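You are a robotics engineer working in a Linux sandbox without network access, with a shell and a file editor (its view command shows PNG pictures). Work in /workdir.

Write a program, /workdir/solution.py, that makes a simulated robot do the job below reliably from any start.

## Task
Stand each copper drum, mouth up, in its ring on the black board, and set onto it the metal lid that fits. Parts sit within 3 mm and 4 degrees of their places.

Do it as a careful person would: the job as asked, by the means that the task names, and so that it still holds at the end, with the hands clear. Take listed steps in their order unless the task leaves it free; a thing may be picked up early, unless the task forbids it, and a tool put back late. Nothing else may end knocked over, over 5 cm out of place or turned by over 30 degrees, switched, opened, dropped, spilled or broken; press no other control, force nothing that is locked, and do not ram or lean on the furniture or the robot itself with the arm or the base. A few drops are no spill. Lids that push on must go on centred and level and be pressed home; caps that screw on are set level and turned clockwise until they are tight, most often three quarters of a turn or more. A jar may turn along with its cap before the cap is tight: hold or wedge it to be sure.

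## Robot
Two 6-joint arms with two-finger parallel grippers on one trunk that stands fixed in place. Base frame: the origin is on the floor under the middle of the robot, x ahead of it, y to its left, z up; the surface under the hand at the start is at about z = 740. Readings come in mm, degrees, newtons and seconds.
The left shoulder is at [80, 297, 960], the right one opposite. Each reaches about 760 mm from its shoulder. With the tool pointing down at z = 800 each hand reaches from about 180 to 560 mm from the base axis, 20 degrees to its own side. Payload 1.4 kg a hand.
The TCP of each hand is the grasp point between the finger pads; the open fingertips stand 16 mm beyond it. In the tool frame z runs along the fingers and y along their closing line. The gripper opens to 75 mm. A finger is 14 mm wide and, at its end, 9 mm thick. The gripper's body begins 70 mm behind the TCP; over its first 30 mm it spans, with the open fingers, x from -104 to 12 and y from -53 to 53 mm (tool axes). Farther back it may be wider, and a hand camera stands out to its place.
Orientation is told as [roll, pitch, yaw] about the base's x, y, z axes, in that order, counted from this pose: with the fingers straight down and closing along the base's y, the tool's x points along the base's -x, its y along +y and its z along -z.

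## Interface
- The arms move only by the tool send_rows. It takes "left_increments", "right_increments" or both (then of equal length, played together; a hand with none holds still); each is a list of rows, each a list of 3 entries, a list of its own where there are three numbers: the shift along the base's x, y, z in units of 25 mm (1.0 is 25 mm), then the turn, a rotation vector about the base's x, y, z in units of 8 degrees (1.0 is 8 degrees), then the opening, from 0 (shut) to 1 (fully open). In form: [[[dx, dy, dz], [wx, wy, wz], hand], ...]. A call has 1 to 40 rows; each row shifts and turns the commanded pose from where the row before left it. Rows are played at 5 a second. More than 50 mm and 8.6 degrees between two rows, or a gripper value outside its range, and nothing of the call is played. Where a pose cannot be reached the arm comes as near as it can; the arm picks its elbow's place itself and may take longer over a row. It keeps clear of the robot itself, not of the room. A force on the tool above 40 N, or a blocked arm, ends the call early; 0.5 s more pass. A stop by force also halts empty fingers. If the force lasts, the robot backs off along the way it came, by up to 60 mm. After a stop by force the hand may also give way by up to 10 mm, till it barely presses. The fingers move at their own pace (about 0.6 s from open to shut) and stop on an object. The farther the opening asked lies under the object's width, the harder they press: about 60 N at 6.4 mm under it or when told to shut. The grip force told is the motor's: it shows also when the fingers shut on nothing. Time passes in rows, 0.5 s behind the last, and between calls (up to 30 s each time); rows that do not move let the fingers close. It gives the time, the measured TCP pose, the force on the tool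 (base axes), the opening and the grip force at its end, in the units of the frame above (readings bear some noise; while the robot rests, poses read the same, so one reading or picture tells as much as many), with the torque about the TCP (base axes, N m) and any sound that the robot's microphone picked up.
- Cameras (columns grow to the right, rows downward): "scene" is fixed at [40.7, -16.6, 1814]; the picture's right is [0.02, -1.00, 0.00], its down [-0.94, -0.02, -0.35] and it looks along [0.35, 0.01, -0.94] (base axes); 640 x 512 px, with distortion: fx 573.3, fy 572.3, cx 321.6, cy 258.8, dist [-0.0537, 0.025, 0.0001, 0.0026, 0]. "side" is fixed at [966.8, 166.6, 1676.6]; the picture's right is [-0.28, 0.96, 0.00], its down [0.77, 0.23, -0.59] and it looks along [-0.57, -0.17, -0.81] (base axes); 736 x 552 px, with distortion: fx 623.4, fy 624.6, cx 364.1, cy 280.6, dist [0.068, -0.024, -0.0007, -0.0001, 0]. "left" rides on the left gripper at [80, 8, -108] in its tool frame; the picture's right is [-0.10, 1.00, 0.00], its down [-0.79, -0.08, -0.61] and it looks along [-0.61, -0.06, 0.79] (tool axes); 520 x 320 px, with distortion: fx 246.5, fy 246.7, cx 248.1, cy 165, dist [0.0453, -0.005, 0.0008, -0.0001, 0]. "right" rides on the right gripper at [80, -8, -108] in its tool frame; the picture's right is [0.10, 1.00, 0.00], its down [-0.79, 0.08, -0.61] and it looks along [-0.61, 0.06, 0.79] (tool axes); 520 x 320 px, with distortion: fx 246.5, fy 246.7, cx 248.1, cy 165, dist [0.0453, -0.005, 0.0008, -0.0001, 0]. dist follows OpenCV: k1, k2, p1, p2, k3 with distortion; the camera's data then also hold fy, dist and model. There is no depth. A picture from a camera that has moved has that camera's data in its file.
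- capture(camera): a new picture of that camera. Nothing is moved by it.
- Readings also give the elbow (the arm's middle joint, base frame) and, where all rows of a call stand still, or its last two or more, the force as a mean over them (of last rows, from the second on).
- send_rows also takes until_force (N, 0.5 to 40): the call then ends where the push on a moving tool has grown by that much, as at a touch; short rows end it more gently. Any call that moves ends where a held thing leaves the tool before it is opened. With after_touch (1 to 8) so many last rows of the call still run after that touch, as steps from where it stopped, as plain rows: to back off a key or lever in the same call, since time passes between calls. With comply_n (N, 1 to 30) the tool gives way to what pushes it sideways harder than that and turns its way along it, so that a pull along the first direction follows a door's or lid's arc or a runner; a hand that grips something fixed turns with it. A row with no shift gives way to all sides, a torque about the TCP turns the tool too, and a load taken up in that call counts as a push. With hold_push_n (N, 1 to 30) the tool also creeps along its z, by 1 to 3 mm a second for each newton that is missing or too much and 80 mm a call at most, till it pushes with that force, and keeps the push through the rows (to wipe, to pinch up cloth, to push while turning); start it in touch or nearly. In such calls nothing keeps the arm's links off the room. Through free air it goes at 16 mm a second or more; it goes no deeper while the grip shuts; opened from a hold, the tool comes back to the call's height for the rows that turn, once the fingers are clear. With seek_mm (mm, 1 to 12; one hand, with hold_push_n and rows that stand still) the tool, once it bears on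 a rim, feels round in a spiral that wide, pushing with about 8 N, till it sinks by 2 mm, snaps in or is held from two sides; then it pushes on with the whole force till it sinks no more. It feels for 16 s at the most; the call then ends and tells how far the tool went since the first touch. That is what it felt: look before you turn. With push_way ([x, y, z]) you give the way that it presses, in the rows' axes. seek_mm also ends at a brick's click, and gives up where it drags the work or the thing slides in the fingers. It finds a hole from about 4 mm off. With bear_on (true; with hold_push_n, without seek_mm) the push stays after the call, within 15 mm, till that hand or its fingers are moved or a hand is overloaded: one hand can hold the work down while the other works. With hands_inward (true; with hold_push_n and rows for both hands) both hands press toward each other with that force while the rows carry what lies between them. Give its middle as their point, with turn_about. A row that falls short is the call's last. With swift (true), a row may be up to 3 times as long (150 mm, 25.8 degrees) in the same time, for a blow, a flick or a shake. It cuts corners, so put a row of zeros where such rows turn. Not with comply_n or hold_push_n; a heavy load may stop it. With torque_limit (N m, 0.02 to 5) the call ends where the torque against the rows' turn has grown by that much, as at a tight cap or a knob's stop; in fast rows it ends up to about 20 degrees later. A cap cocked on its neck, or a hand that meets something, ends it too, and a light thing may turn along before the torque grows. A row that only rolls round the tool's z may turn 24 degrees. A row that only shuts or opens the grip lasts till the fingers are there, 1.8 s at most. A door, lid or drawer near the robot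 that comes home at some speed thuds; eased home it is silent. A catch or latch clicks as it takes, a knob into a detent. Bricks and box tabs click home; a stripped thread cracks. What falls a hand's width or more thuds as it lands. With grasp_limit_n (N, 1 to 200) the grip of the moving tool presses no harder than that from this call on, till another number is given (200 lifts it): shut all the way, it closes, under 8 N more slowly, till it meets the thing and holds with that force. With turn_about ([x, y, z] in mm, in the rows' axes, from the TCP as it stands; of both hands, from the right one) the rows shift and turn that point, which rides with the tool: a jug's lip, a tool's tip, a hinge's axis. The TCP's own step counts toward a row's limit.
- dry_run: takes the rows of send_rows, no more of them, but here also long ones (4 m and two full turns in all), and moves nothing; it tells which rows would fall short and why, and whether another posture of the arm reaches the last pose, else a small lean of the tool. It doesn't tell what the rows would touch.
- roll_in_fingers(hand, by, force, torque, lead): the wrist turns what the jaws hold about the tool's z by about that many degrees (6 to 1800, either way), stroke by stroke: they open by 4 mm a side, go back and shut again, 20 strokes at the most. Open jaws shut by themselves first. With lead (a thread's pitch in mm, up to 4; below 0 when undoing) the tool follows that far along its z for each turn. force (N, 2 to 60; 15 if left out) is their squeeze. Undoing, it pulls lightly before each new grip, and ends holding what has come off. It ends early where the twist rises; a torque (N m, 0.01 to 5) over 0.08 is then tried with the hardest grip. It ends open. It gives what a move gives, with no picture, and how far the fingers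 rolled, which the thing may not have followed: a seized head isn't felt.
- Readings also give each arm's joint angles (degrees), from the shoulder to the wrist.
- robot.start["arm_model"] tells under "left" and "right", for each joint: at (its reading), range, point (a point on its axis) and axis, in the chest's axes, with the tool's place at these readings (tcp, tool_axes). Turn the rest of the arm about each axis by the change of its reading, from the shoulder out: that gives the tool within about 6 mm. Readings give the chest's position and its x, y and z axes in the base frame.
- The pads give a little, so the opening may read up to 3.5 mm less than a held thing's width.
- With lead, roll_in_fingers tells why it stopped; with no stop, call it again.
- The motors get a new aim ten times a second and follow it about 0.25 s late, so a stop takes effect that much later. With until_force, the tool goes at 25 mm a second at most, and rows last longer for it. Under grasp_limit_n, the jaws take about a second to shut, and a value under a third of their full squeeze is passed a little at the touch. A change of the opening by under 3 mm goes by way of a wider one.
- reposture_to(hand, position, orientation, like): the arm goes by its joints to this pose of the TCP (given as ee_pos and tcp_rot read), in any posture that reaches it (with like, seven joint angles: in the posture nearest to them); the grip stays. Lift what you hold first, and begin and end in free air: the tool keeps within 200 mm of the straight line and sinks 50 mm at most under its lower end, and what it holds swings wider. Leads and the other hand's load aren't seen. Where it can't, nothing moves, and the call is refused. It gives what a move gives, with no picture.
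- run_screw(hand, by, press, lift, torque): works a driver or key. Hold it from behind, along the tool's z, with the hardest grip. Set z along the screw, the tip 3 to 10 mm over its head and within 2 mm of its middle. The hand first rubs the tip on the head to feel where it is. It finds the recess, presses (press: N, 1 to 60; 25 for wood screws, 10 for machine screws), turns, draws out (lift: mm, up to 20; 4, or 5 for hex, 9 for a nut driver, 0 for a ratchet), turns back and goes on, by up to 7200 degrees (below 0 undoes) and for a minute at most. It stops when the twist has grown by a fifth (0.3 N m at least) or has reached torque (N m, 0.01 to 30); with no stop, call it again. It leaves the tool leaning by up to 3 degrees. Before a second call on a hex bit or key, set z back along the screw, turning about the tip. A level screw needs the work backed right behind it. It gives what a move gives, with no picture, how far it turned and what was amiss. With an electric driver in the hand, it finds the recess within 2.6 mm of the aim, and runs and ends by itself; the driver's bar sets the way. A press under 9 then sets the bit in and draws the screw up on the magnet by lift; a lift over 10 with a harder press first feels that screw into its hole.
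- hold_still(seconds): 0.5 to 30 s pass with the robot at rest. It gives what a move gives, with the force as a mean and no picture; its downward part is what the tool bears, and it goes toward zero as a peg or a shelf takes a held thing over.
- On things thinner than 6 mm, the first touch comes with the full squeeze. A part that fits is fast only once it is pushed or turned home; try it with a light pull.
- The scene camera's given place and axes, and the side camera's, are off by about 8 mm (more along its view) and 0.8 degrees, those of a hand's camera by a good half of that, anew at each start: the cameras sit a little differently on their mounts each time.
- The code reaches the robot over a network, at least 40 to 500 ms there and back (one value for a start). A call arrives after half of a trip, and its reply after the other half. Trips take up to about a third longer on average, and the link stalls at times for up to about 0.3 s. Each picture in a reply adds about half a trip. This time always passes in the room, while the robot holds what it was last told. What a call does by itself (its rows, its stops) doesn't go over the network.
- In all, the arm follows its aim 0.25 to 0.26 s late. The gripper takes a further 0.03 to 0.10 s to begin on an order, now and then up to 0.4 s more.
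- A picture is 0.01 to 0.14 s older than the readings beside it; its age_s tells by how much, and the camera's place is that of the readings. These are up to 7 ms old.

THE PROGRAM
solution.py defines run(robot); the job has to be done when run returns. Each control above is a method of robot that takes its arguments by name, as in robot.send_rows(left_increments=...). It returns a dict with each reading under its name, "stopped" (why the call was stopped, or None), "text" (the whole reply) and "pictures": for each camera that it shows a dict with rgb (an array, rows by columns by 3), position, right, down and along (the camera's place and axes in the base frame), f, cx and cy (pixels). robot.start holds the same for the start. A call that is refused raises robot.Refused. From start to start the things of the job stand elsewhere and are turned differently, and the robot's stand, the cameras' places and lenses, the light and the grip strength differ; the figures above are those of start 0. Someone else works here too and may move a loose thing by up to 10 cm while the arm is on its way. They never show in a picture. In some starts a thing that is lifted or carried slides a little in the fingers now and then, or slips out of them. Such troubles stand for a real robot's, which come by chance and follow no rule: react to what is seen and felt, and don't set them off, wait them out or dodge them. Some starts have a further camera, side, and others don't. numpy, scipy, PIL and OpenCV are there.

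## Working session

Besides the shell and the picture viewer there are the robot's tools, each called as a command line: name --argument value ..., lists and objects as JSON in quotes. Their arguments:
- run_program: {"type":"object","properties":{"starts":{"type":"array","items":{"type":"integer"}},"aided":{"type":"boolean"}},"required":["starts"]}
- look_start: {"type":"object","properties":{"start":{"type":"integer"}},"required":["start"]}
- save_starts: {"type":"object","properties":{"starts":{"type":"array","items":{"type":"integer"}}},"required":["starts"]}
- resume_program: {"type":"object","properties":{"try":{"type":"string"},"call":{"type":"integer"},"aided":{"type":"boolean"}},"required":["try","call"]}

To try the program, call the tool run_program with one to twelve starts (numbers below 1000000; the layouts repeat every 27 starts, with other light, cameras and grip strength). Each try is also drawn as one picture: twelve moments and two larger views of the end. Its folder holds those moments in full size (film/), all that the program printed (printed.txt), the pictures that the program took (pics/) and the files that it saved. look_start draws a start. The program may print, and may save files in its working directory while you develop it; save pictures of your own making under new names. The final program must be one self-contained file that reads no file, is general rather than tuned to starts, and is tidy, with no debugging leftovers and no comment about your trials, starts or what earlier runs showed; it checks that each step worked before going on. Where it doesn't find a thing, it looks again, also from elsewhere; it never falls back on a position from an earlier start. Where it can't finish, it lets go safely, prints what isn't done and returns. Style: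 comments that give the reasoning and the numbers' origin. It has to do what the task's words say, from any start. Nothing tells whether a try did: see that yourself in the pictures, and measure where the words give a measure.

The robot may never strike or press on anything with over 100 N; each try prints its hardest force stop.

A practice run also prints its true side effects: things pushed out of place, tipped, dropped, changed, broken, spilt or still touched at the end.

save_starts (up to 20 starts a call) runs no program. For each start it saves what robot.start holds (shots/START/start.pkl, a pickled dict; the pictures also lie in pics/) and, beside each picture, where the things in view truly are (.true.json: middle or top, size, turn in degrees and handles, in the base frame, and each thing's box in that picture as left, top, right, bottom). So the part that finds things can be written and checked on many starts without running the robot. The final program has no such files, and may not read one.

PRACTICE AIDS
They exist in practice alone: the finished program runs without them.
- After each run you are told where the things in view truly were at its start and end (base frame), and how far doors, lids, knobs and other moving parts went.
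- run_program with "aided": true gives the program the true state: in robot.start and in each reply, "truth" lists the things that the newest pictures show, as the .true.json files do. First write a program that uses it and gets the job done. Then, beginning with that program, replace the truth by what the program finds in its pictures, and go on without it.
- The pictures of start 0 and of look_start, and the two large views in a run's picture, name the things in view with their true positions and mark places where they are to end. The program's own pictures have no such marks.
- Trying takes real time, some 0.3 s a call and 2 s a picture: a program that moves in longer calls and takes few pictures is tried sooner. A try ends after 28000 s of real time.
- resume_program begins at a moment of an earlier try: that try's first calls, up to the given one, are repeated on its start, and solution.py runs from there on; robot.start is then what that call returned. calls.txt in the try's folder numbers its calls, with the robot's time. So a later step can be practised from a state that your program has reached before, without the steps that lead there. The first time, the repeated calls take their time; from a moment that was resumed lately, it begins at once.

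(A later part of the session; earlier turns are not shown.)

```bash
cd /workdir && cat src/b_vision.py
```

```text
# ---------------------------------------------------------------- what the things look like

BRIGHT, STEEL, COPPER = range(3)                 # colour channels, see View
CONTRAST = np.array([30.0, 12.0, 20.0])          # grey levels across a clear edge in each of them
RIDGE = 0                                        # in place of an edge's sign: a thin bright line


@dataclass
class Edges:
    """Sample points on the edges of a thing, in its own frame.

    An edge shows when the line of sight, `rise` above it, has moved outward by `least` to `most`
    from the circle of `radius` that it lies on. That covers the ways a round thing hides itself.
    """
    point: np.ndarray
    outward: np.ndarray
    along: np.ndarray
    channel: np.ndarray
    sign: np.ndarray                             # +1: the channel is higher inside; -1: outside
    radius: np.ndarray
    rise: np.ndarray
    least: np.ndarray
    most: np.ndarray

    def __getitem__(self, chosen):
        return Edges(*(field[chosen] for field in vars(self).values()))

    def __add__(self, other):
        return Edges(*map(np.concatenate, zip(vars(self).values(), vars(other).values())))

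    def placed(self, frame):
        axes = frame[:3, :3].T
        return Edges(carry_points(frame, self.point), self.outward @ axes, self.along @ axes,
                     *list(vars(self).values())[3:])

    def facing(self, eye):
        sight = eye[..., None, :] - self.point
        reached = self.radius[:, None] * self.outward + sight * (self.rise / sight[..., 2])[..., None]
        moved = np.hypot(reached[..., 0], reached[..., 1]) - self.radius
        return (moved > self.least) & (moved < self.most)


def edges_at(point, outward, along, channel, sign, radius=1e4, rise=10.0, least=-np.inf, most=np.inf):
    rest = (np.full(len(point), value) for value in (channel, sign, radius, rise, least, most))
    return Edges(point, np.broadcast_to(outward, point.shape), np.broadcast_to(along, point.shape), *rest)


def circle(radius, z, channel, sign, y=0.0, count=72, **gate):
    angle = np.arange(count) * 2 * np.pi / count
    outward = np.stack([np.cos(angle), np.sin(angle), 0 * angle], 1)
    return edges_at(radius * outward + [0, y, z], outward, np.cross(UP, outward), channel, sign, radius, **gate)


def line(start, end, outward, pitch, **gate):
    """A straight edge that is dark on its inner side."""
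    start, end = np.array(start, float), np.array(end, float)
    length = np.linalg.norm(end - start)
    count = max(1, round(length / pitch))
    point = start + np.outer((np.arange(count) + 0.5) / count, end - start)
    return edges_at(point, np.array(outward, float), (end - start) / length, BRIGHT, -1, **gate)


def drum_edges(size):
    radius, height = DRUM_RADIUS[size], DRUM_HEIGHT[size]
    rim = circle(radius - 1.7, height - 1.7, BRIGHT, RIDGE)
    far_lip = circle(radius - 0.7, height - 1.4, STEEL, 1, most=0.0)
    foot = circle(radius - 4.4, 5.9, COPPER, 1, rise=height - 5.9, least=14.0)
    floor = circle(radius - 5.5, 5.6, BRIGHT, 1, rise=height - 5.6, most=-1.5)
    return rim + far_lip + foot + floor


def lid_edges(size):
    radius = LID_RADIUS[size]
    flange = circle(radius - 0.3, 7.0, STEEL, 1, count=108, rise=KNOB_MIDDLE - 7.0,
                    least=KNOB_RADIUS + 8.0 - radius)
    dome = circle(DOME_RADIUS[size], 8.3, BRIGHT, -1, least=-1.0)
    return flange + dome


def board_edges():
    rings = [circle(radius + RING_MARGIN, RING_TOP, BRIGHT, 1, y) for radius, y in zip(DRUM_RADIUS, RING_Y)]
    half, (low, high) = BOARD_HALF_WIDTH, BOARD_ENDS
    corners = [(half, low), (half, high), (-half, high), (-half, low)]
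    out = rings[0] + rings[1] + rings[2]
    for index, outward in enumerate([(1, 0, 0), (0, 1, 0), (-1, 0, 0), (0, -1, 0)]):
        a, b = corners[index], corners[(index + 1) % 4]
        # The board's flank is as dark as its top: the outline is its foot on the near side, its top on the far.
        out += line((*a, 0.4), (*b, 0.4), outward, 6.0, least=0.0)
        out += line((*a, BOARD_HEIGHT), (*b, BOARD_HEIGHT), outward, 6.0, most=0.0)
    return out


def finger_edges(opening):
    """The fingers' outline as a hand camera sees it, in the tool's frame."""
    out = []
    for side in (-1, 1):
        def at(x, thickness, z):
            return x, side * (opening / 2 + thickness), z
        out += [line(at(7.2, 0.6, 13.8), at(7.2, 1.6, 13.8), (0, 0, 1), 0.25),
                line(at(7.2, 3.1, 7), at(7.2, 6.3, -11), (0, side, 0), 1.8),
                line(at(7.2, 9.7, -20), at(7.2, 20.1, -45), (0, side, 0), 2.0),
                line(at(-16.2, 0, 4), at(-31.6, 0, -20), (0, -side, 0), 2.5)]
    return sum(out[1:], out[0])


def finger_corners(opening, side):
    """Corners of a finger, a wedge that grows from its tip to the gripper's body, in the tool's frame."""
    corners = [(7, 0, 15), (7, 4, 15), (-6, 0, 14), (-6, 4, 14), (-16, 0, 4), (7, 0, -70), (7, 23, -50), (7, 25, -72),
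               (-60, 0, -66), (-60, 20, -66)]
    return (np.array(corners) + [0, opening / 2, 0]) * [1, side, 1]


@dataclass
class Tube:
    """An upright hollow cylinder in `frame`: what hides things from a camera or stands in a hand's way."""
    frame: np.ndarray
    inner: float
    outer: float
    foot: float
    top: float

    def hides(self, points, eye, margin=2.5):
        back = inverse(self.frame)
        start, sight = carry_points(back, points), carry_points(back, eye[None])[0]
        sight = sight - start
        enter, leave = (np.clip((z - start[..., 2]) / sight[..., 2], 0, 1) for z in (self.foot, self.top))
        start, sight = start[..., :2], sight[..., :2]
        nearest = np.clip(-(start * sight).sum(-1) / ((sight ** 2).sum(-1) + 1e-9), enter, leave)
        distance = [np.linalg.norm(start + t[..., None] * sight, axis=-1) for t in (nearest, enter, leave)]
        return ((leave - enter > 1e-3) & (distance[0] < self.outer + margin)
                & (np.maximum(distance[1], distance[2]) > self.inner - margin))

    def clearance(self, points):
        local = carry_points(inverse(self.frame), points)
        radius = np.hypot(local[..., 0], local[..., 1])
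        beside = np.maximum(np.maximum(radius - self.outer, self.inner - radius), 0)
        return np.hypot(beside, np.maximum(local[..., 2] - self.top, 0))


class Part:
    """A drum or a lid, with the pose at which it was last seen (None while it is not found)."""

    def __init__(self, kind, size):
        self.kind, self.size, self.name = kind, size, f"{SIZES[size]} {kind}"
        self.is_drum = kind == "drum"
        self.edges = drum_edges(size) if self.is_drum else lid_edges(size)
        self.radius = (DRUM_RADIUS if self.is_drum else LID_RADIUS)[size]
        self.height = DRUM_HEIGHT[size] if self.is_drum else LID_HEIGHT
        self.weight = (DRUM_WEIGHT if self.is_drum else LID_WEIGHT)[size]
        self.pose = None
        self.seated = False

    def tubes(self, frame=None):
        frame = self.pose if frame is None else frame
        if frame is None:
            return []
        if self.is_drum:
            return [Tube(frame, self.radius - 3.5, self.radius, 5.0, self.height), Tube(frame, 0, self.radius - 4, 0, 5.0)]
        return [Tube(frame, 0, self.radius, PLUG_HEIGHT, 7.5), Tube(frame, 0, DOME_RADIUS[self.size], 0, 18.0),
                Tube(frame, 0, KNOB_RADIUS, 18.0, LID_HEIGHT)]


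def ring_tubes(board):
    return [Tube(board @ pose((0, y, 0)), radius + 2.0, radius + RING_MARGIN, 0, RING_TOP - 1.0)
            for radius, y in zip(DRUM_RADIUS, RING_Y)]


# ---------------------------------------------------------------- finding things in a picture

def stated_placement(picture):
    u, _, v = np.linalg.svd(np.array([picture["right"], picture["down"], picture["along"]]).T)
    return pose(picture["position"], u @ v)


@dataclass
class Match:
    pose: np.ndarray
    share: float                                 # of the edge samples that should show, those that do
    weakest: float                               # that share for the sort of edge that shows least
    count: int                                   # how many should show

    @property
    def score(self):
        """Near 1 for the thing itself. Another round thing matches one sort of edge, but not all."""
        return (0.65 * self.share + 0.35 * self.weakest) * self.count / (self.count + 10.0)


class View:
    """A picture, the pose of its camera, and the search for known edges in it."""

    def __init__(self, picture, placement, tint=None):
        self.placement, self.eye = placement, placement[:3, 3]
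        self.focal = np.array([picture["f"], picture.get("fy", picture["f"])])
        self.centre = np.array([picture["cx"], picture["cy"]])
        self.lens = np.array(picture.get("dist", np.zeros(5)), float)
        self.rgb = np.asarray(picture["rgb"], np.float32)
        self.free = np.zeros(self.rgb.shape[:2], np.uint8)      # where no border or finger is in the way
        self.free[4:-4, 4:-4] = 1
        self.tint = self.table_tint() if tint is None else tint
        # With the table's colour divided out, it is zero in both colour channels, in light and in shade.
        red, green, blue = np.moveaxis(self.rgb / self.tint, 2, 0)
        self.channels = np.stack([self.rgb.mean(2), blue - green, 1.5 * (red - green)]).astype(np.float32)
        self.smooth = np.stack([cv2.GaussianBlur(channel, (0, 0), 1.0) for channel in self.channels])

    def table_tint(self):
        """The commonest colour on the bench in front of the robot, with green as 1."""
        spots = grid(np.arange(300, 680, 6), np.arange(-600, 400, 6), [TABLE_Z])
        column, row, inside = self.pixels(spots)
        colour = cv2.blur(self.rgb, (3, 3))[row[inside], column[inside]]
        colour = colour[(colour[:, 1] > 70) & (colour.max(1) < 245)]
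        if len(colour) < 50:
            return np.array([1.1, 1.0, 0.8])                    # the bench's tan under white light
        ratio = colour / colour[:, 1:2]
        tint = np.median(ratio, 0)
        for width in (0.08, 0.05, 0.03, 0.03):
            tint = np.average(ratio, 0, np.exp(-0.5 * (((ratio - tint) / width) ** 2).sum(1)) + 1e-9)
        return tint

    def blank(self, outline):
        """Leave out the convex patch round these points, with 4 pixels to spare."""
        hull = cv2.convexHull(np.rint(self.project(outline)).astype(np.int32))
        cv2.fillConvexPoly(self.free, hull, 0)
        cv2.polylines(self.free, [hull], True, 0, 8)

    def project(self, points):
        local = (points - self.eye) @ self.placement[:3, :3]
        depth = np.maximum(local[..., 2], 1.0)
        x, y = np.clip(local[..., 0] / depth, -2, 2), np.clip(local[..., 1] / depth, -2, 2)
        k1, k2, p1, p2, k3 = self.lens
        r2 = x * x + y * y
        near = np.minimum(r2, 2.0)                              # the lens formula holds inside the picture only
        gain = 1 + near * (k1 + near * (k2 + near * k3))
        bent = [x * gain + 2 * p1 * x * y + p2 * (r2 + 2 * x * x), y * gain + p1 * (r2 + 2 * y * y) + 2 * p2 * x * y]
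        return np.stack(bent, -1) * self.focal + self.centre

    def pixels(self, points):
        spot = np.rint(self.project(points)).astype(int)
        height, width = self.free.shape
        column, row = np.clip(spot[..., 0], 0, width - 1), np.clip(spot[..., 1], 0, height - 1)
        return column, row, self.free[row, column] > 0

    def showing(self, edges, frame, tubes):
        points = carry_points(frame, edges.point)
        eye = carry_points(inverse(frame), self.eye[None])[..., 0, :]
        shown = edges.facing(eye) & self.pixels(points)[2]
        for tube in tubes:
            shown &= ~tube.hides(points, self.eye)
        return shown

    def contrast(self, edges, frames, width):
        """For many poses at once: how clearly the colours differ `width` to either side of the edges."""
        inner, outer = (self.pixels(carry_points(frames, edges.point + side * width * edges.outward))
                        for side in (-1, 1))
        step = self.smooth[edges.channel, inner[1], inner[0]] - self.smooth[edges.channel, outer[1], outer[0]]
        return np.clip(edges.sign * step / CONTRAST[edges.channel], -0.5, 1.0) * inner[2]

    def candidates(self, edges, frames, width, tubes, keep, apart):
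        """The most promising of these poses, some way apart. Sparse first passes save time."""
        edges = edges[edges.sign != RIDGE]
        always = edges[edges.facing(carry_points(inverse(frames[len(frames) // 2]), self.eye[None])[0])]
        for samples, survivors in ((12, 2500), (40, 250)):
            if len(frames) > survivors:
                sparse = always[np.linspace(0, len(always.point) - 1, samples).astype(int)]
                frames = frames[np.argsort(-self.contrast(sparse, frames, width).sum(-1))[:survivors]]
        shown = self.showing(edges, frames, tubes)
        merit = (self.contrast(edges, frames, width) * shown).sum(-1) / (shown.sum(-1) + 0.15 * len(edges.point))
        chosen = []
        for frame in frames[np.argsort(-merit)]:
            if all(np.linalg.norm(frame[:3, 3] - other[:3, 3]) > apart for other in chosen):
                chosen.append(frame)
                if len(chosen) == keep:
                    break
        return chosen

    def trace(self, edges, frame, reach):
        """Search up to `reach` pixels across each edge: the place found, the way searched, and whether it is clear."""
        spot, ahead, out = (self.project(carry_points(frame, edges.point + 0.5 * way))
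                            for way in (0, edges.along, edges.outward))
        normal = (ahead - spot)[:, ::-1] * [1, -1]
        normal *= (np.sign((normal * (out - spot)).sum(1)) / (np.linalg.norm(normal, axis=1) + 1e-9))[:, None]
        pitch, pad = 0.25, 12                                   # pixels a sample; samples for the filter's ends
        offsets = span(reach + pad * pitch, pitch)
        path = (spot[:, None] + offsets[:, None] * normal[:, None]).astype(np.float32)
        profiles = np.stack([cv2.remap(channel, path[..., 0], path[..., 1], cv2.INTER_CUBIC,
                                       borderMode=cv2.BORDER_REPLICATE) for channel in self.channels])
        rows = np.arange(len(spot))
        profile = profiles[edges.channel, rows]
        slope = -edges.sign[:, None] * gaussian_filter1d(profile, 0.8 / pitch, order=1) / pitch
        crest = -gaussian_filter1d(profile, 1.0 / pitch, order=2) / pitch ** 2
        response = np.where(edges.sign[:, None] == RIDGE, crest, slope)[:, pad - 1:1 - pad]
        offsets = offsets[pad:-pad]
        before, here, after = response[:, :-2], response[:, 1:-1], response[:, 2:]
        peaks = np.where((here > before) & (here >= after), here, 0)
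        best = (peaks * np.exp(-0.5 * (offsets / reach) ** 2)).argmax(1)
        a, b, c = before[rows, best], here[rows, best], after[rows, best]
        offset = offsets[best] + pitch * np.clip(0.5 * (a - c) / (a - 2 * b + c - 1e-9), -1, 1)
        # A clear edge blurred over a few pixels has a slope of at least a sixth of its contrast a pixel.
        return spot + offset[:, None] * normal, normal, peaks[rows, best] > CONTRAST[edges.channel] / 6.0

    def fit(self, edges, start, expected, slack, tubes=(), reaches=(6, 4, 3, 2, 2)):
        """Move the edges from `start` onto those in the picture. `slack` is how far (mm along x, y, z; degrees
        about them) the thing is likely to be from `expected`; it decides what the picture leaves open."""
        frame = start
        for reach in reaches:
            shown = edges[self.showing(edges, frame, tubes)]
            if len(shown.point) < 10:
                return Match(frame, 0.0, 0.0, 0)
            found, normal, clear = self.trace(shown, frame, reach)
            for _ in range(3):
                trials = nudged(frame, np.vstack([np.zeros(6), 0.01 * np.eye(6)]))
                miss = ((self.project(carry_points(trials, shown.point)) - found) * normal).sum(-1)
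                slope = (miss[1:] - miss[0]) / 0.01
                # Cauchy weights drop false edges. Neighbouring samples err alike, so each counts as 1.4 pixels.
                weight = clear / (1 + (miss[0] / (0.25 * reach)) ** 2) / 1.4 ** 2
                pull = 1 / np.square(slack)
                step = np.linalg.solve((slope * weight) @ slope.T + np.diag(pull),
                                       (slope * weight) @ miss[0] + pull * difference(frame, expected))
                frame = nudged(frame, -step)
        # Near the camera, the 0.8 mm by which rounded edges shift with the view are more than a pixel.
        tolerance = np.maximum(0.9, 0.8 * self.focal[0] / np.linalg.norm(carry_points(frame, shown.point) - self.eye, axis=1))
        hit, sort = clear & (np.abs(miss[0]) < tolerance), 3 * shown.channel + shown.sign
        shares = [hit[sort == one].mean() for one in np.unique(sort) if (sort == one).sum() >= 10]
        return Match(frame, hit.mean(), min(shares, default=0.0), len(hit))

    def find(self, edges, frames, slack, tubes=(), width=3.0, keep=3, apart=10.0):
        """Fits from the most promising of these poses, the best first."""
        starts = self.candidates(edges, frames, width, tubes, keep, apart)
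        return sorted((self.fit(edges, start, start, slack, tubes) for start in starts), key=lambda m: -m.score)
```

```bash
cd /workdir && cat src/c_arm.py
```

```text
# ---------------------------------------------------------------- the arms

FULL_OPENING = 75.0
SHOULDER, UPPER_ARM, ELBOW, WRIST_PITCH, WRIST_SWAY, WRIST_ROLL = range(6)
STRAIGHT_ELBOW = 28.0                            # the arm is straight at 14; closer than this it steers badly
FRICTION_LAG = np.array([0.2, 0.8, 0.55, 0.4, 0.38, 0.3])       # how far each joint trails a slow move, measured
COMPLIANCE = np.array([0.7, 0.7, 0.7, 1.9, 1.9, 1.9])           # degrees that each joint gives for 1 N m, measured
ZERO_ERROR = np.array([1.5, 1.5, 1.5, 3.0, 3.0, 4.0])           # likely size of each joint's zero error


class Trouble(Exception):
    """A step did not work; the job takes stock and tries again."""


class Chain:
    """An arm's six joints, from the robot's own description of it."""

    def __init__(self, start, side):
        model = start["arm_model"][side]
        used = [index for index, axis in enumerate(model["axis"]) if np.any(axis)]
        chest = pose(start["chest position"], np.array(start["chest axes"]).T)
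        self.rest = np.array(model["at"])[used]
        self.low, self.high = np.array(model["range"])[used].T
        self.points = carry_points(chest, np.array(model["point"])[used])
        axes = np.array(model["axis"])[used] @ chest[:3, :3].T
        self.axes = axes / np.linalg.norm(axes, axis=1, keepdims=True)
        self.tool = chest @ pose(model["tcp"], Rotation.from_matrix(np.array(model["tool_axes"]).T).as_matrix())
        self.foot = self.points[SHOULDER, :2]

    def links(self, joints):
        frames = [np.eye(4)]
        for index, (axis, point) in enumerate(zip(self.axes, self.points)):
            rotation = turn((joints[..., index] - self.rest[index])[..., None] * axis)
            frames.append(frames[-1] @ pose(point - rotation @ point, rotation))
        return frames[1:]

    def forward(self, joints):
        return self.links(joints)[-1] @ self.tool

    def slopes(self, links, position):
        """For each joint, how a point on the hand moves (mm) and turns (degrees) for a degree of it."""
        columns = []
        for link, axis, point in zip(links, self.axes, self.points):
            axis, point = link[..., :3, :3] @ axis, link[..., :3, :3] @ point + link[..., :3, 3]
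            columns.append(np.concatenate([np.radians(np.cross(axis, position - point)), axis], -1))
        return np.stack(columns, -2)

    def bearing(self, position):
        offset = position[..., :2] - self.foot
        return np.degrees(np.arctan2(offset[..., 1], offset[..., 0]))

    def solve(self, goal, seed=None):
        """Joint angles for tool poses, by damped Newton steps, and how far (mm) they fall short."""
        if seed is None:
            seed = np.broadcast_to([0.0, 35.0, 80.0, 55.0, 90.0, 0.0], goal.shape[:-2] + (6,)).copy()
            away = self.bearing(goal[..., :3, 3]) - self.bearing(self.points[WRIST_PITCH])
            seed[..., SHOULDER] = self.rest[SHOULDER] + away * self.axes[SHOULDER, 2]
        joints = np.broadcast_to(seed, goal.shape[:-2] + (6,)).copy()
        scale = np.array([1, 1, 1, 4.0, 4.0, 4.0])              # a degree counts as 4 mm, the wrist's length
        for _ in range(16):
            links = self.links(joints)
            tool = links[-1] @ self.tool
            miss = difference(goal, tool) * scale
            if np.abs(miss).max() < 0.01:
                break
            slope = self.slopes(links, tool[..., :3, 3]) * scale
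            step = np.linalg.solve(slope @ np.swapaxes(slope, -1, -2) + 0.01 * np.eye(6), slope @ miss[..., None])[..., 0]
            joints += step / np.maximum(1, np.abs(step).max(-1, keepdims=True) / 35.0)
            joints[..., ELBOW] = np.maximum(joints[..., ELBOW], 17.0)    # never fold the elbow downward
        joints[..., WRIST_ROLL] = (joints[..., WRIST_ROLL] + 180) % 360 - 180
        return joints, np.linalg.norm(miss, axis=-1)


class Arm:
    """One arm with its hand and camera. Poses are true ones, as far as the calibration knows them."""

    def __init__(self, robot, side):
        self.robot, self.side = robot, side
        self.chain = Chain(robot.start, side)
        self.zero = np.zeros(6)                  # true joint angles less the read ones
        self.tint = None
        self.joints = None
        self.read(robot.hold_still(seconds=0.5))
        self.stated_mount = inverse(self.chain.forward(self.joints)) @ stated_placement(self.picture())
        self.mount = self.stated_mount
        self.aim = None                          # the joint angles of the commanded pose
        self.leads = np.array([-FRICTION_LAG, FRICTION_LAG])    # of the aim, to move each joint back or forth
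        self.load = (0.0, np.zeros(3))           # the weight in the hand (N), and where it acts in the tool's frame
        self.opening = self.width
        self.anchor()

    @property
    def tool(self):
        return self.chain.forward(self.joints + self.zero)

    def read(self, reply):
        axes = Rotation.from_euler("xyz", reply[f"{self.side}_tcp_rot"], degrees=True).as_matrix() @ TOOL_DOWN
        self.joints = self.chain.solve(pose(reply[f"{self.side}_ee_pos"], axes), self.joints)[0]
        self.width = reply[f"{self.side}_gripper_width"]

    def anchor(self):
        """Rows count from the commanded pose, which no reading tells; a move to an absolute pose makes it known."""
        here = self.chain.forward(self.joints)
        angles = Rotation.from_matrix(here[:3, :3] @ TOOL_DOWN).as_euler("xyz", degrees=True)
        self.aim = self.joints.copy()
        self.read(self.robot.reposture_to(hand=self.side, position=list(here[:3, 3]), orientation=list(angles),
                                          like=list(np.insert(self.joints, 2, 0.0))))

    def picture(self):
        picture = self.robot.capture(camera=self.side)["pictures"][self.side]
        return picture

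    def look(self):
        picture = self.picture()
        self.joints = self.chain.solve(stated_placement(picture) @ inverse(self.stated_mount), self.joints)[0]
        return self.view_of(picture, self.joints)

    def view_of(self, picture, joints):
        tool = self.chain.forward(joints + self.zero)
        view = View(picture, tool @ self.mount, self.tint)
        for side in (-1, 1):
            view.blank(carry_points(tool, finger_corners(self.width, side)))
        view.blank(carry_points(tool, grid([-40, 10], [-60, 60], [-64, -80])))      # the gripper's body
        return view

    def find_mount(self, pictures):
        """Shift the camera on its mount until the fingers lie where its pictures show them."""
        # The fingers are dark in every picture, and what lies behind them is bright in some.
        brightest = np.max([picture["rgb"] for picture in pictures], 0)
        view = View({**pictures[0], "rgb": brightest}, self.stated_mount, np.ones(3))
        shifts = pose(grid(*[span(15, 1.5)] * 3))               # three times the mounts' stated error
        match = view.find(finger_edges(self.width), shifts, [8, 8, 8, 0.01, 0.01, 0.01], width=1.5, keep=8, apart=3.0)[0]
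        if match.share > 0.6:
            self.mount = inverse(match.pose) @ self.stated_mount
        return match

    def strain(self, goal):
        """How awkward tool poses are for the arm: 0 is easy, infinite is out of reach."""
        joints, short = self.chain.solve(goal)
        read = joints - self.zero
        room = np.minimum(read - self.chain.low, self.chain.high - read)
        room[..., ELBOW] = np.minimum(room[..., ELBOW], read[..., ELBOW] - STRAIGHT_ELBOW + 3.0)
        cost = (np.maximum(0, 15.0 - room) ** 2).sum(-1) / 20.0
        return np.where((short < 0.5) & (room.min(-1) > 3.0), cost, np.inf)

    def within_reach(self, goal):
        """The pose, or else the nearest one with the fingers pointing farther out or the hand drawn in."""
        if np.isfinite(self.strain(goal)):
            return goal
        outward = turn(self.chain.bearing(goal[:3, 3]) * UP)[:, 0]
        pull, lean = grid(np.arange(0, 160, 15), np.arange(0, 46, 3)).T
        options = nudged(goal, np.hstack([np.outer(pull, -outward), np.outer(lean, np.cross(outward, UP))]))
        cost = self.strain(options) + pull + 2 * lean
        if not np.isfinite(cost.min()):
            raise Trouble(f"the {self.side} arm cannot reach {goal[:3, 3].round()}")
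        return options[cost.argmin()]

    def route(self, goal, straight, start=None):
        """True joint angles along the way: a straight line, or a sweep of the joints that keeps its height."""
        start = self.joints + self.zero if start is None else start
        end, short = self.chain.solve(goal, start if straight else None)
        if short > 3.0:
            raise Trouble(f"the {self.side} arm cannot reach {goal[:3, 3].round()}")
        share = np.linspace(0, 1, 25)[:, None]
        joints = start + share * (end - start)
        frames = self.chain.forward(joints)
        chord = frames[0, :3, 3] + share * (frames[-1, :3, 3] - frames[0, :3, 3])
        held = slice(0, 3) if straight else slice(2, 3)
        frames[:, held, 3] = chord[:, held]
        return self.chain.solve(frames, joints)[0]

    def sag(self, joints):
        """How far the load in the hand pulls each joint down from its aim."""
        weight, centre = self.load
        links = self.chain.links(joints)
        position = carry_points(links[-1] @ self.chain.tool, centre[None])[..., 0, :]
        return -COMPLIANCE * weight * np.degrees(self.chain.slopes(links, position)[..., 2]) / 1000.0

    def move(self, goal, stride=30.0, straight=True, free=True):
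        """Go to a tool pose at up to `stride` mm a row. Each joint's aim leads by its friction and its load;
        a `free` move, one that touches nothing, also shows how great those leads must be."""
        way = self.route(goal, straight) - self.zero
        frames = self.chain.forward(way)
        steps = difference(frames[1:], frames[:-1])
        effort = np.maximum(np.linalg.norm(steps[:, :3], axis=1) / stride, np.linalg.norm(steps[:, 3:], axis=1) / 6.0)
        done = np.concatenate([[0], np.cumsum(effort + 1e-6)])
        count = max(3, int(np.ceil(1.4 * done[-1])))
        share = np.arange(1, count + 1) / count
        share = 0.3 * share + 0.35 * (1 - np.cos(np.pi * share))            # ease in and out
        way = np.stack([np.interp(share * done[-1], done, joint) for joint in way.T], 1)
        aims, aim, rest, heading = [], self.aim, self.joints, np.zeros(6)
        for joints, sag in zip(way, self.sag(way)):
            moving = np.abs(joints - rest) > 0.06               # less than that is the readings' noise
            heading = np.where(moving, np.sign(joints - rest), heading)
            rest = np.where(moving, joints, rest)
            low, high = rest - sag + self.leads
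            aim = np.where(heading > 0, high, np.where(heading < 0, low, np.clip(aim, low, high)))
            aims.append(aim)
        self.play(np.array(aims + [aim]))
        if free:
            lead = self.aim - self.joints + sag
            self.leads += 0.6 * (heading == [[-1], [1]]) * np.clip(lead - self.leads, -0.6, 0.6)
            self.leads = np.clip(self.leads, [[-2.5], [-0.5]] * FRICTION_LAG, [[0.5], [2.5]] * FRICTION_LAG)
            self.leads[1] = np.maximum(self.leads[1], self.leads[0] + 0.5 * FRICTION_LAG)

    def relax(self):
        """Aim at where the arm is, so that it neither carries nor pushes anything."""
        self.load = (0.0, np.zeros(3))
        self.play(np.linspace(self.aim, self.joints + self.leads.mean(0), 3)[1:])

    def play(self, aims):
        frames = self.chain.forward(np.vstack([self.aim, aims]))
        rows = []
        for step in difference(frames[1:], frames[:-1]):
            parts = int(max(np.linalg.norm(step[:3]) / 49.0, np.linalg.norm(step[3:]) / 8.4)) + 1   # a row's limits
            rows += [[list(step[:3] / parts / 25.0), list(step[3:] / parts / 8.0),
                      min(1.0, self.opening / FULL_OPENING)]] * parts
        for first in range(0, len(rows), 40):
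            reply = self.robot.send_rows(**{f"{self.side}_increments": rows[first:first + 40]})
            self.read(reply)
            if reply["stopped"]:
                self.anchor()
                raise Trouble(f"the {self.side} arm was stopped: {reply['stopped']}")
        self.aim = aims[-1]

    def settle(self, goal, stride=10.0, within=1.5):
        """Move, then make up for what friction and load left over."""
        for _ in range(4):
            self.move(goal, stride)
            if np.linalg.norm(self.tool[:3, 3] - goal[:3, 3]) < within:
                break

    def grip(self, opening):
        self.opening = opening
        self.play(np.array([self.aim] * 2))

    def rise_to(self, height, stride=20.0):
        tool = self.tool
        if tool[2, 3] < height - 5.0:
            self.move(self.within_reach(shifted(tool, (height - tool[2, 3]) * UP)), stride)

    def looking_from(self, bearing, distance, height, yaw=None, lean=0.0):
        """The tool pose at this bearing and distance from the shoulder; with no yaw, turned along the arm."""
        position = np.append(self.chain.foot, height) + distance * turn(bearing * UP)[:, 0]
        return pose(position, turn((bearing if yaw is None else yaw) * UP) @ turn([0, -lean, 0]) @ TOOL_DOWN)
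```

```bash
cd /workdir && cat src/d_job.py
```

```text
# ---------------------------------------------------------------- choosing grasps

GRIP_DEPTH = 4.0                                 # of the TCP under a drum's rim: deeper, the fingers' broad backs meet it
WALL_OPENING, KNOB_OPENING = 40.0, 56.0          # 13 mm of play at either side of a wall or a knob
APPROACH = 60.0                                  # a part is first looked at from this far back along the fingers
CLEAR_HEIGHT = TABLE_Z + 165.0                   # a TCP here has its fingertips 30 mm over the tallest lidded drum
LEANS = (0, 8, -8, 14, -14, 20, -20, 25, 30, 35, 40, 45, 50)    # of the fingers, about their closing line
EASY_LEAN = 20                                   # leaning more, the camera sees too little of the seat
PLINTH_FRONT, PLINTH_HALF_WIDTH = 195.0, 420.0   # the plate that carries the arms, with 25 mm to spare


@dataclass
class Plan:
    arm: Arm
    grasp: np.ndarray                            # the tool's pose in the part's frame
    pick_yaw: float                              # how the part's frame is turned when taken ...
    put_yaw: float                               # ... and when set down; the parts are round, so any will do
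    cost: float


def spun(frame, yaw):
    """The pose of a round thing, turned about its own axis to this yaw."""
    return pose(frame[:3, 3], swing(UP, frame[:3, 2]) @ turn(np.asarray(yaw, float)[..., None] * UP))


def working_opening(part):
    return WALL_OPENING if part.is_drum else KNOB_OPENING


def grasps(part, leans):
    """Tool poses in the part's frame, with their leans. The fingers close level, across the wall or the knob."""
    if not part.is_drum:
        return [(pose((0, 0, KNOB_MIDDLE), turn([0, -lean, 0]) @ TOOL_DOWN), lean) for lean in leans]
    # A finger is wider on the side away from the camera; its width lies centred on the curved wall.
    return [(pose((0.22 * lean - 8.5, side * (part.radius - WALL_INSET), part.height - GRIP_DEPTH),
                  turn([0, -lean, 0]) @ TOOL_DOWN), lean) for lean in leans if lean >= 0 for side in (-1, 1)]


def crowding(tools, opening, tubes):
    """The cost of having a hand at these poses among other things; infinite where it would touch one."""
    fingers = [(x, side * (opening / 2 + thickness), z) for side in (-1, 1)
               for x, thickness, z in ((0, 9, 16), (7, 9, 0), (-24, 9, 3), (7, 14, -30), (-38, 14, -10), (7, 24, -55))]
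    body = grid([-104, -46, 12], [-53, 0, 53], [-70])
    camera = grid([65, 105], [-28, 0, 28], [-88, -128])         # a box round the camera's stated place
    points = carry_points(tools, np.vstack([fingers, body, camera]))
    room = points[..., 2] - TABLE_Z
    for tube in tubes:
        room = np.minimum(room, tube.clearance(points))
    on_plinth = (points[..., 0] < PLINTH_FRONT) & (np.abs(points[..., 1]) < PLINTH_HALF_WIDTH) & (points[..., 2] < 930)
    room = np.where(on_plinth, 0, room).min(-1)
    return np.where(room > 2.0, np.maximum(0, 16.0 - room) ** 2 / 8.0, np.inf)


# ---------------------------------------------------------------- the job

FOUND = 0.62                                     # the least score of a true match; false ones stay under it
ON_TABLE = np.array([10, 10, 8, 1.5, 1.5, 1])    # slack of a thing on the table in a fixed camera's picture
CLOSE_UP = np.array([6, 6, 4, 1.2, 1.2, 1])      # slack of a thing before a calibrated hand camera
IN_HAND = np.array([4, 4, 4, 4, 4, 1])           # slack of a held thing: it may have slid or tipped in the fingers


class Job:
    def __init__(self, robot):
        self.robot = robot
        self.arms = [Arm(robot, side) for side in ("left", "right")]
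        self.cameras = [name for name in ("scene", "side") if name in robot.start["pictures"]]
        self.corrections = {}                    # of the fixed cameras' stated poses
        self.drums = [Part("drum", size) for size in range(3)]
        self.lids = [Part("lid", size) for size in range(3)]
        self.parts = self.drums + self.lids
        self.board, self.board_edges = None, board_edges()
        self.held = None                         # (arm, part, the part's pose in the tool's frame)

    # ---- what is where

    def seat(self, part):
        """Where a part belongs, in the board's frame. A lid follows its drum as that really stands."""
        if part.is_drum:
            return pose((0, RING_Y[part.size], 8.0))
        drum = self.drums[part.size]
        return inverse(self.board) @ drum.pose @ pose((0, 0, drum.height - PLUG_HEIGHT))

    def tubes(self, without=None):
        return ring_tubes(self.board) + [tube for part in self.parts if part is not without for tube in part.tubes()]

    def obstacles(self, part):
        """The other things as solids, but for a drum that the part itself lies in."""
        def holds(tube):
            return np.linalg.norm(tube.frame[:2, 3] - part.pose[:2, 3]) < tube.inner
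        return [tube if holds(tube) else Tube(tube.frame, 0, tube.outer, tube.foot, tube.top) for tube in self.tubes(part)]

    def fixed_views(self):
        pictures = {name: self.robot.capture(camera=name)["pictures"][name] for name in self.cameras}
        return {name: View(picture, self.corrections.get(name, np.eye(4)) @ stated_placement(picture))
                for name, picture in pictures.items()}

    def park(self, arm):
        """Draw the arm back to its own side, out of the fixed cameras' way."""
        goal = arm.looking_from(72.0 * np.sign(arm.chain.foot[1]), 250.0, 1000.0)
        if np.linalg.norm(goal[:3, 3] - arm.tool[:3, 3]) > 40.0:
            arm.rise_to(CLEAR_HEIGHT)
            arm.opening = FULL_OPENING
            arm.move(goal, 42.0, straight=False)

    def travel(self, arm, goal, height, stride=42.0):
        """Go up to the height, across at no less, and down to the goal."""
        arm.rise_to(height)
        above = arm.within_reach(shifted(goal, max(0.0, height - goal[2, 3]) * UP))
        arm.move(above, stride, straight=False)
        if not np.allclose(above, goal):
            arm.move(goal, 20.0)

    def get_bearings(self):
        """Find the board, calibrate both arms on it, and bring the fixed cameras into the same frame."""
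        for arm in self.arms:
            self.park(arm)
        spots = grid(np.arange(230, 620, 6), np.arange(-480, 400, 6), span(12, 4))
        frames = pose(np.c_[spots[:, :2], np.full(len(spots), TABLE_Z)], turn(spots[:, 2:] * UP))
        seen = {name: view.find(self.board_edges, frames, [20, 20, 10, 0.8, 0.8, 5], width=4.0)[0]
                for name, view in self.fixed_views().items()}
        best = max(seen.values(), key=lambda match: match.score)
        if best.score < 0.4:
            raise Trouble("the board is not to be seen")
        rough = np.array([*best.pose[:2, 3], difference(best.pose, np.eye(4))[5]])
        self.board = pose((*rough[:2], TABLE_Z), turn(rough[2] * UP))
        sightings = [(index, *sighting) for index, arm in enumerate(self.arms) for sighting in self.sight_board(arm)]

        def misfit(unknown):
            board, zeros = pose((*unknown[:2], TABLE_Z), turn(unknown[2] * UP)), unknown[3:].reshape(2, 6)
            # Weights: the fixed camera's stated error, and about 2 mm and 0.4 degrees of play in an arm.
            terms = [(unknown[:3] - rough) / [14, 14, 1], (zeros / ZERO_ERROR).ravel()]
            for index, joints, from_camera in sightings:
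                arm = self.arms[index]
                seen_at = arm.chain.forward(joints + zeros[index]) @ arm.mount @ from_camera
                terms.append(difference(seen_at, board) / [2, 2, 2, 0.4, 0.4, 0.4])
            return np.concatenate(terms)

        solved = least_squares(misfit, np.r_[rough, np.zeros(12)], loss="soft_l1", f_scale=2.0).x
        self.board = pose((*solved[:2], TABLE_Z), turn(solved[2] * UP))
        for arm, zero in zip(self.arms, solved[3:].reshape(2, 6)):
            arm.zero = zero
        self.corrections = {name: self.board @ inverse(match.pose) for name, match in seen.items() if match.score > 0.4}
        note("calibrated", solved, misfit(solved)[15:].reshape(-1, 6).std(0), {k: round(m.score, 2) for k, m in seen.items()})

    def sight_board(self, arm):
        """Joint angles and the board's pose in the camera's frame, from unlike postures."""
        target = self.board[:3, 3] - [30.0, 0, 0]               # from there the board shows above the fingers
        bearing = arm.chain.bearing(target)
        distance = np.linalg.norm(target[:2] - arm.chain.foot)
        inward = -np.sign(arm.chain.foot[1])
        stations = [(bearing - 12 * inward, min(distance, 330), 1010, 25 * inward, 0),
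                    (bearing, min(distance, 400), 965, 0, -6),
                    (bearing + 4 * inward, min(distance - 40, 440), 930, bearing - 10 * inward, 12),
                    (bearing - 4 * inward, min(distance + 30, 430), CLEAR_HEIGHT, -15 * inward, 0)]
        shots = []
        for way, far, height, yaw, lean in stations:
            arm.move(arm.within_reach(arm.looking_from(way, max(far, 235.0), height, yaw, lean)), 42.0, straight=False)
            picture = arm.picture()
            shots.append((picture, arm.chain.solve(stated_placement(picture) @ inverse(arm.stated_mount), arm.joints)[0]))
        self.park(arm)
        fingers = arm.find_mount([picture for picture, _ in shots])
        arm.tint = arm.view_of(*shots[0]).tint
        note(arm.side, "mount", fingers.pose[:3, 3], fingers.share, arm.tint)
        sightings = []
        for picture, joints in shots:
            view = arm.view_of(picture, joints)
            # Uncalibrated, the camera may point 9 degrees amiss: try the board turned about the camera.
            turns = pose(view.eye, turn(grid(span(9, 1), span(9, 1), span(9, 1.5)))) @ pose(-view.eye)
            starts = view.candidates(self.board_edges, turns @ self.board, 4.0, (), 6, 8.0)
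            match = max((view.fit(self.board_edges, start, start, [25, 25, 25, 4, 4, 4], ring_tubes(start), (12, 9, 6, 4, 3, 2, 2))
                         for start in starts), key=lambda m: m.score)
            note("  board", round(match.score, 2), match.count, difference(match.pose, self.board))
            if match.score > FOUND:
                sightings.append((joints, inverse(view.placement) @ match.pose))
        if not sightings:
            raise Trouble(f"the {arm.side} hand's camera does not find the board")
        return sightings

    def survey(self):
        """With the arms parked, confirm or find every part in the fixed cameras."""
        views = [view for name, view in self.fixed_views().items() if name in self.corrections]
        table = pose(grid(np.arange(220, 780, 4), np.arange(-800, 600, 4), [TABLE_Z]))
        missing = []
        for part in self.lids + self.drums:
            if part.is_drum and part.seated and self.lids[part.size].seated:
                continue                                        # hidden under its lid, which stands for both
            if part.pose is not None:
                match = max((view.fit(part.edges, part.pose, part.pose, ON_TABLE, self.tubes(part)) for view in views),
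                            key=lambda m: m.score)
                note("  confirm", part.name, round(match.score, 2), difference(match.pose, part.pose))
                if match.score > FOUND:
                    continue
            missing.append(part)
        for part in missing:
            part.pose, part.seated = None, False
        offers = []
        for view in views:
            for part in missing:
                offers += [(match, part) for match in view.find(part.edges, table, ON_TABLE, self.tubes(), keep=4)]
            self.accept(offers)
            missing = [part for part in missing if part.pose is None]

    def accept(self, offers):
        """Give the parts their best matches; no two can stand in one place."""
        for match, part in sorted(offers, key=lambda offer: -offer[0].score):
            taken = any(other.pose is not None and np.linalg.norm(other.pose[:3, 3] - match.pose[:3, 3]) < 40.0
                        for other in self.parts)
            if part.pose is None and match.score > FOUND and not taken:
                part.pose = pose((*match.pose[:2, 3], TABLE_Z))
                note("  found", part.name, round(match.score, 2), match.pose[:3, 3])

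    # ---- planning

    def plan(self, part, start, end, leans, on_board):
        """The easiest way to take a part from one pose to another in one grasp, or None."""
        options = grasps(part, leans)
        frames, yaws = np.array([grasp for grasp, _ in options]), np.arange(-180, 180, 10.0)
        tubes, best = self.obstacles(part), None
        lean_cost = np.array([lean ** 2 / 40.0 for _, lean in options])
        for arm in self.arms:
            costs = []
            for place in (start, end):
                tools = spun(place, yaws)[None] @ frames[:, None]
                cost = crowding(tools, working_opening(part), tubes) + arm.strain(tools)
                cost += 0.5 * arm.strain(shifted(tools, 35.0 * UP))
                cost += (((yaws - arm.chain.bearing(place[:3, 3]) + 180) % 360 - 180) / 70.0) ** 2
                costs.append(cost)
            if on_board:
                # The camera sees widest to its sides: turned square to the board, it sees the other rings.
                costs[1] += (np.maximum(0, np.abs(yaws) - 10) / 12.0) ** 2
            total = costs[0].min(1) + costs[1].min(1) + lean_cost
            index = total.argmin()
            if np.isfinite(total[index]) and (best is None or total[index] < best.cost):
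                best = Plan(arm, frames[index], yaws[costs[0][index].argmin()], yaws[costs[1][index].argmin()], total[index])
        return best

    def plan_via_table(self, part, seat, leans):
        """A first leg to a free spot on the table from which the part can be seated easily, and that spot."""
        spots = grid(np.arange(320, 560, 20), np.arange(-560, 460, 20), [TABLE_Z])
        local = carry_points(inverse(self.board), spots)
        off_board = np.hypot(np.maximum(np.abs(local[:, 0]) - BOARD_HALF_WIDTH, 0),
                             np.maximum(np.abs(local[:, 1] - np.mean(BOARD_ENDS)) - np.ptp(BOARD_ENDS) / 2, 0))
        room = np.min([off_board] + [tube.clearance(spots) for tube in self.obstacles(part)], 0) - part.radius
        spots = spots[(room > 15.0) & (local[:, 0] > 0) & (local[:, 0] < 250.0)]
        placer = min(self.arms, key=lambda arm: np.linalg.norm(seat[:2, 3] - arm.chain.foot))
        taker = min(self.arms, key=lambda arm: np.linalg.norm(part.pose[:2, 3] - arm.chain.foot))
        rim = part.radius if part.is_drum else 0.0
        far = [np.linalg.norm(spots[:, :2] - arm.chain.foot, axis=1) for arm in (placer, taker)]
        awkward = (np.maximum(0, far[0] - rim - 440) + 0.5 * np.maximum(0, far[1] - 560)
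                   + 0.1 * np.linalg.norm(spots - part.pose[:3, 3], axis=1))
        tried = []
        for spot in spots[np.argsort(awkward)]:
            if len(tried) < 5 and all(np.linalg.norm(spot - other) > 45.0 for other in tried):
                tried.append(spot)
                onward = self.plan(part, pose(spot), seat, leans, True)
                first = onward and self.plan(part, part.pose, pose(spot), LEANS, False)
                if first:
                    return first, pose(spot)
        return None, None

    # ---- handling

    def see(self, view, part, around, reach, slack, step=3.0):
        """The best match of a part within `reach` of a pose."""
        frames = shifted(around, grid(span(reach, step), span(reach, step), [-5, 0, 5]))
        return view.find(part.edges, frames, slack, self.tubes(part), keep=3, apart=5.0)[0]

    def pick(self, part, plan):
        """Take the part and lift it a little. Returns its pose where it stood, as this arm reckons it."""
        arm, start = plan.arm, spun(part.pose, plan.pick_yaw)
        arm.opening = FULL_OPENING
        self.travel(arm, start @ plan.grasp @ pose((0, 0, -APPROACH)), CLEAR_HEIGHT)
        for back in (28.0, 0.0, 0.0, 0.0, None):
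            view = arm.look()
            match = self.see(view, part, start, 15.0, CLOSE_UP)
            note("  see", part.name, round(match.score, 2), round(match.share, 2), match.count, difference(match.pose, start))
            if match.share < 0.55:
                part.pose = None
                raise Trouble(f"the {part.name} is no longer where it was")
            start = spun(match.pose, plan.pick_yaw)
            miss = (inverse(start @ plan.grasp) @ arm.tool)[:3, 3]
            note("  miss", miss)
            if np.all(np.abs(miss) < (2.5, 2.5, 3.0)) or back is None:
                break
            arm.opening = working_opening(part)
            arm.settle(start @ plan.grasp @ pose((0, 0, -back)), within=2.0)
        if np.abs(miss).max() > 6.0:
            raise Trouble(f"the hand does not get into place at the {part.name}")
        arm.grip(0.0)
        note("  shut", arm.width)
        self.held = (arm, part, inverse(arm.tool) @ start)
        arm.load = (part.weight, carry_points(self.held[2], 0.4 * part.height * UP[None])[0])
        arm.move(shifted(arm.tool, 30.0 * UP), 10.0)
        self.check_hold(arm.look())
        return start

    def check_hold(self, view):
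        """Measure the held part anew and return its pose; it may have slid in the fingers, or out of them."""
        arm, part, in_hand = self.held
        expected, tubes = arm.tool @ in_hand, self.tubes(part)
        match = view.fit(part.edges, expected, expected, IN_HAND, tubes)
        if match.score < 0.75:
            steps = grid(span(9, 3), span(9, 3), span(9, 3), span(12, 6), span(12, 6), [0])
            moves = nudged(arm.tool, steps) @ in_hand
            match = max([match] + view.find(part.edges, moves, IN_HAND, tubes, keep=4, apart=3.0), key=lambda m: m.score)
        note("  held", round(match.score, 2), round(match.share, 2), match.count, arm.width, difference(match.pose, expected), "tcp in part", (inverse(match.pose) @ arm.tool)[:3, 3])
        if match.share < 0.5 or arm.width < (1.2 if part.is_drum else KNOB_RADIUS / 2):
            raise Trouble(f"the {part.name} is not in the hand")
        self.held = (arm, part, inverse(arm.tool) @ match.pose)
        return match.pose

    def see_board(self, view, around, part, part_pose):
        """The board's pose as this view has it, from its own edges and those of the parts seated on it."""
        for slack, reaches in ((CLOSE_UP, (8, 6, 4)), (CLOSE_UP, (3, 2, 2))):
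            shift = around @ inverse(self.board)
            others = [other for other in self.parts if other is not part and other.pose is not None]
            solids = {other: other.tubes(shift @ other.pose) for other in others}
            common = ring_tubes(around) + part.tubes(part_pose)
            edges = self.board_edges[view.showing(self.board_edges, around, common + sum(solids.values(), []))]
            for other in others:
                if other.seated:
                    tubes = common + sum((solids[one] for one in others if one is not other), [])
                    own = other.edges[(other.edges.channel != COPPER) & view.showing(other.edges, shift @ other.pose, tubes)]
                    edges += own.placed(inverse(self.board) @ other.pose)
            if len(edges.point) < 25:
                raise Trouble("too little of the board is in view")
            if reaches[0] > 3:
                around = view.candidates(edges, shifted(around, grid(span(10, 2), span(10, 2), span(6, 3))), 3.0, (), 1, 0)[0]
            match = view.fit(edges, around, pose(around[:3, 3], self.board[:3, :3]), slack, reaches=reaches)
            around = match.pose
        note("  board", round(match.share, 2), match.count, difference(match.pose, self.board))
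        if match.share < 0.5:
            raise Trouble("the board is not clear in the hand's picture")
        return match.pose

    def carry(self, end, hover):
        """Bring the held part to `hover` over a pose, passing 25 mm over whatever stands near its way."""
        arm, part, in_hand = self.held
        goal = arm.within_reach(shifted(end, hover * UP) @ inverse(in_hand))
        track = (arm.chain.forward(arm.route(goal, False)) @ in_hand)[:, :3, 3] * [1, 1, 0] + TABLE_Z * UP
        tops = [tube.frame[2, 3] + tube.top for tube in self.obstacles(part)
                if tube.clearance(track).min() < part.radius + 30.0]
        above_underside = (arm.tool - arm.tool @ in_hand)[2, 3]
        self.travel(arm, goal, max(tops + [TABLE_Z + 5.0]) + 25.0 + above_underside, 30.0)

    def tool_for(self, held, seat, height):
        """The tool pose that holds the part square over the seat, at a height."""
        arm = self.held[0]
        wanted = pose(seat[:3, 3] + height * seat[:3, 2], swing(held[:3, 2], seat[:3, 2]) @ held[:3, :3])
        return wanted @ inverse(held) @ arm.tool

    def let_go(self, opening):
        arm = self.held[0]
        self.held = None
        arm.relax()
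        arm.grip(opening)
        arm.move(arm.tool @ pose((0, 0, -40.0)), 10.0)

    def put_down(self, spot):
        """Set the held part on the table."""
        arm, part, _ = self.held
        self.carry(spot, 25.0)
        held = self.check_hold(arm.look())
        arm.settle(self.tool_for(held, spot, 4.0), 8.0, within=2.5)
        arm.move(self.tool_for(self.check_hold(arm.look()), spot, -4.0), 4.0, free=False)      # the soft arm takes up the excess
        part.pose = pose(spot[:3, 3])
        self.let_go(working_opening(part))

    def seat_part(self, plan):
        """Line the held part up over its seat, lower it, and let go once it is seen to be home."""
        arm, part, _ = self.held
        seat, board = self.seat(part), self.board
        # A ring is a funnel 18 mm deep that opens 4 mm wider than the wall; a lid's plug has far less play.
        hover, within = (26.0, 2.0) if part.is_drum else (11.0, 1.0)
        self.carry(spun(board @ seat, plan.put_yaw), hover + 22.0)
        lowered, tries = False, 0
        for _ in range(14):
            view = arm.look()
            held = self.check_hold(view)
            board = self.see_board(view, board, part, held)
            offset = (inverse(board @ seat) @ held)[:3, 3]
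            aside, tilt = np.hypot(*offset[:2]), angle_between(held[:3, 2], board[:3, 2])
            note("  OFFSET", offset, round(tilt, 1), "lowered" if lowered else "")
            if lowered and offset[2] < 2.0 and aside < 3.0:
                break
            tries += 1
            lined_up = aside < within + 0.15 * tries and tilt < 2.0 + 0.2 * tries and offset[2] < hover + 6.0
            if lined_up or (lowered and aside < 2.5):
                arm.move(self.tool_for(held, board @ seat, -3.0), 5.0, free=False)
                lowered = True
            else:
                arm.settle(self.tool_for(held, board @ seat, hover), 8.0, within=within)
                lowered = False
        else:
            raise Trouble(f"the {part.name} does not go home")
        part.pose = self.board @ inverse(board) @ held
        self.let_go(18.0 if part.is_drum else 44.0)
        self.inspect(arm, part, board)

    def inspect(self, arm, part, board):
        """Measure a placed part against its seat."""
        view, seat = arm.look(), self.seat(part)
        match = self.see(view, part, board @ inverse(self.board) @ part.pose, 9.0, IN_HAND)
        board = self.see_board(view, board, part, match.pose)
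        part.pose = self.board @ inverse(board) @ match.pose
        offset = inverse(self.board @ seat) @ part.pose
        tilt = angle_between(offset[:3, 2], UP)
        note("  INSPECT", part.name, round(match.score, 2), offset[:3, 3], round(tilt, 1))
        part.seated = match.share > 0.55 and np.hypot(*offset[:2, 3]) < 2.5 and offset[2, 3] < 2.5 and tilt < 2.5
        if part.seated:
            part.pose = self.board @ seat @ pose((*offset[:2, 3], 0))

    def transfer(self, part):
        seat = self.board @ self.seat(part)
        easy = [lean for lean in LEANS if abs(lean) <= EASY_LEAN]
        plan, spot = self.plan(part, part.pose, seat, easy, True), None
        if plan is None:
            plan, spot = self.plan_via_table(part, seat, easy)
        if plan is None:
            raise Trouble(f"no hand reaches the {part.name}")
        note("PLAN", part.name, plan.arm.side, part.pose[:3, 3], plan.grasp[:3, 3], "lean", round(np.degrees(np.arcsin(plan.grasp[0, 2]))), plan.pick_yaw, plan.put_yaw, round(plan.cost, 1), None if spot is None else spot[:3, 3])
        start = self.pick(part, plan)
        if spot is None:
            self.seat_part(plan)
        else:
            self.put_down(spun(shifted(spot, (start[2, 3] - TABLE_Z) * UP), plan.put_yaw))

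    def work(self):
        self.get_bearings()
        for _ in range(24):
            self.survey()
            to_do = [drum for drum in self.drums if not drum.seated] or [lid for lid in self.lids if not lid.seated]
            found = [part for part in to_do if part.pose is not None]
            if not found:
                return
            try:
                self.transfer(found[0])
            except Trouble as trouble:
                print(f"Taking stock again: {trouble}.")
                if self.held:
                    self.held[1].pose = None
                    try:
                        self.let_go(KNOB_OPENING)
                    except Trouble:
                        pass
            for arm in self.arms:
                self.park(arm)


def run(robot):
    job = Job(robot)
    try:
        job.work()
    except (Trouble, robot.Refused) as trouble:
        print(f"Stopping: {trouble}.")
    left = [part.name for part in job.parts if not part.seated]
    print("Not in place: " + ", ".join(left) + "." if left else "All drums stand in their rings with their lids on.")
```

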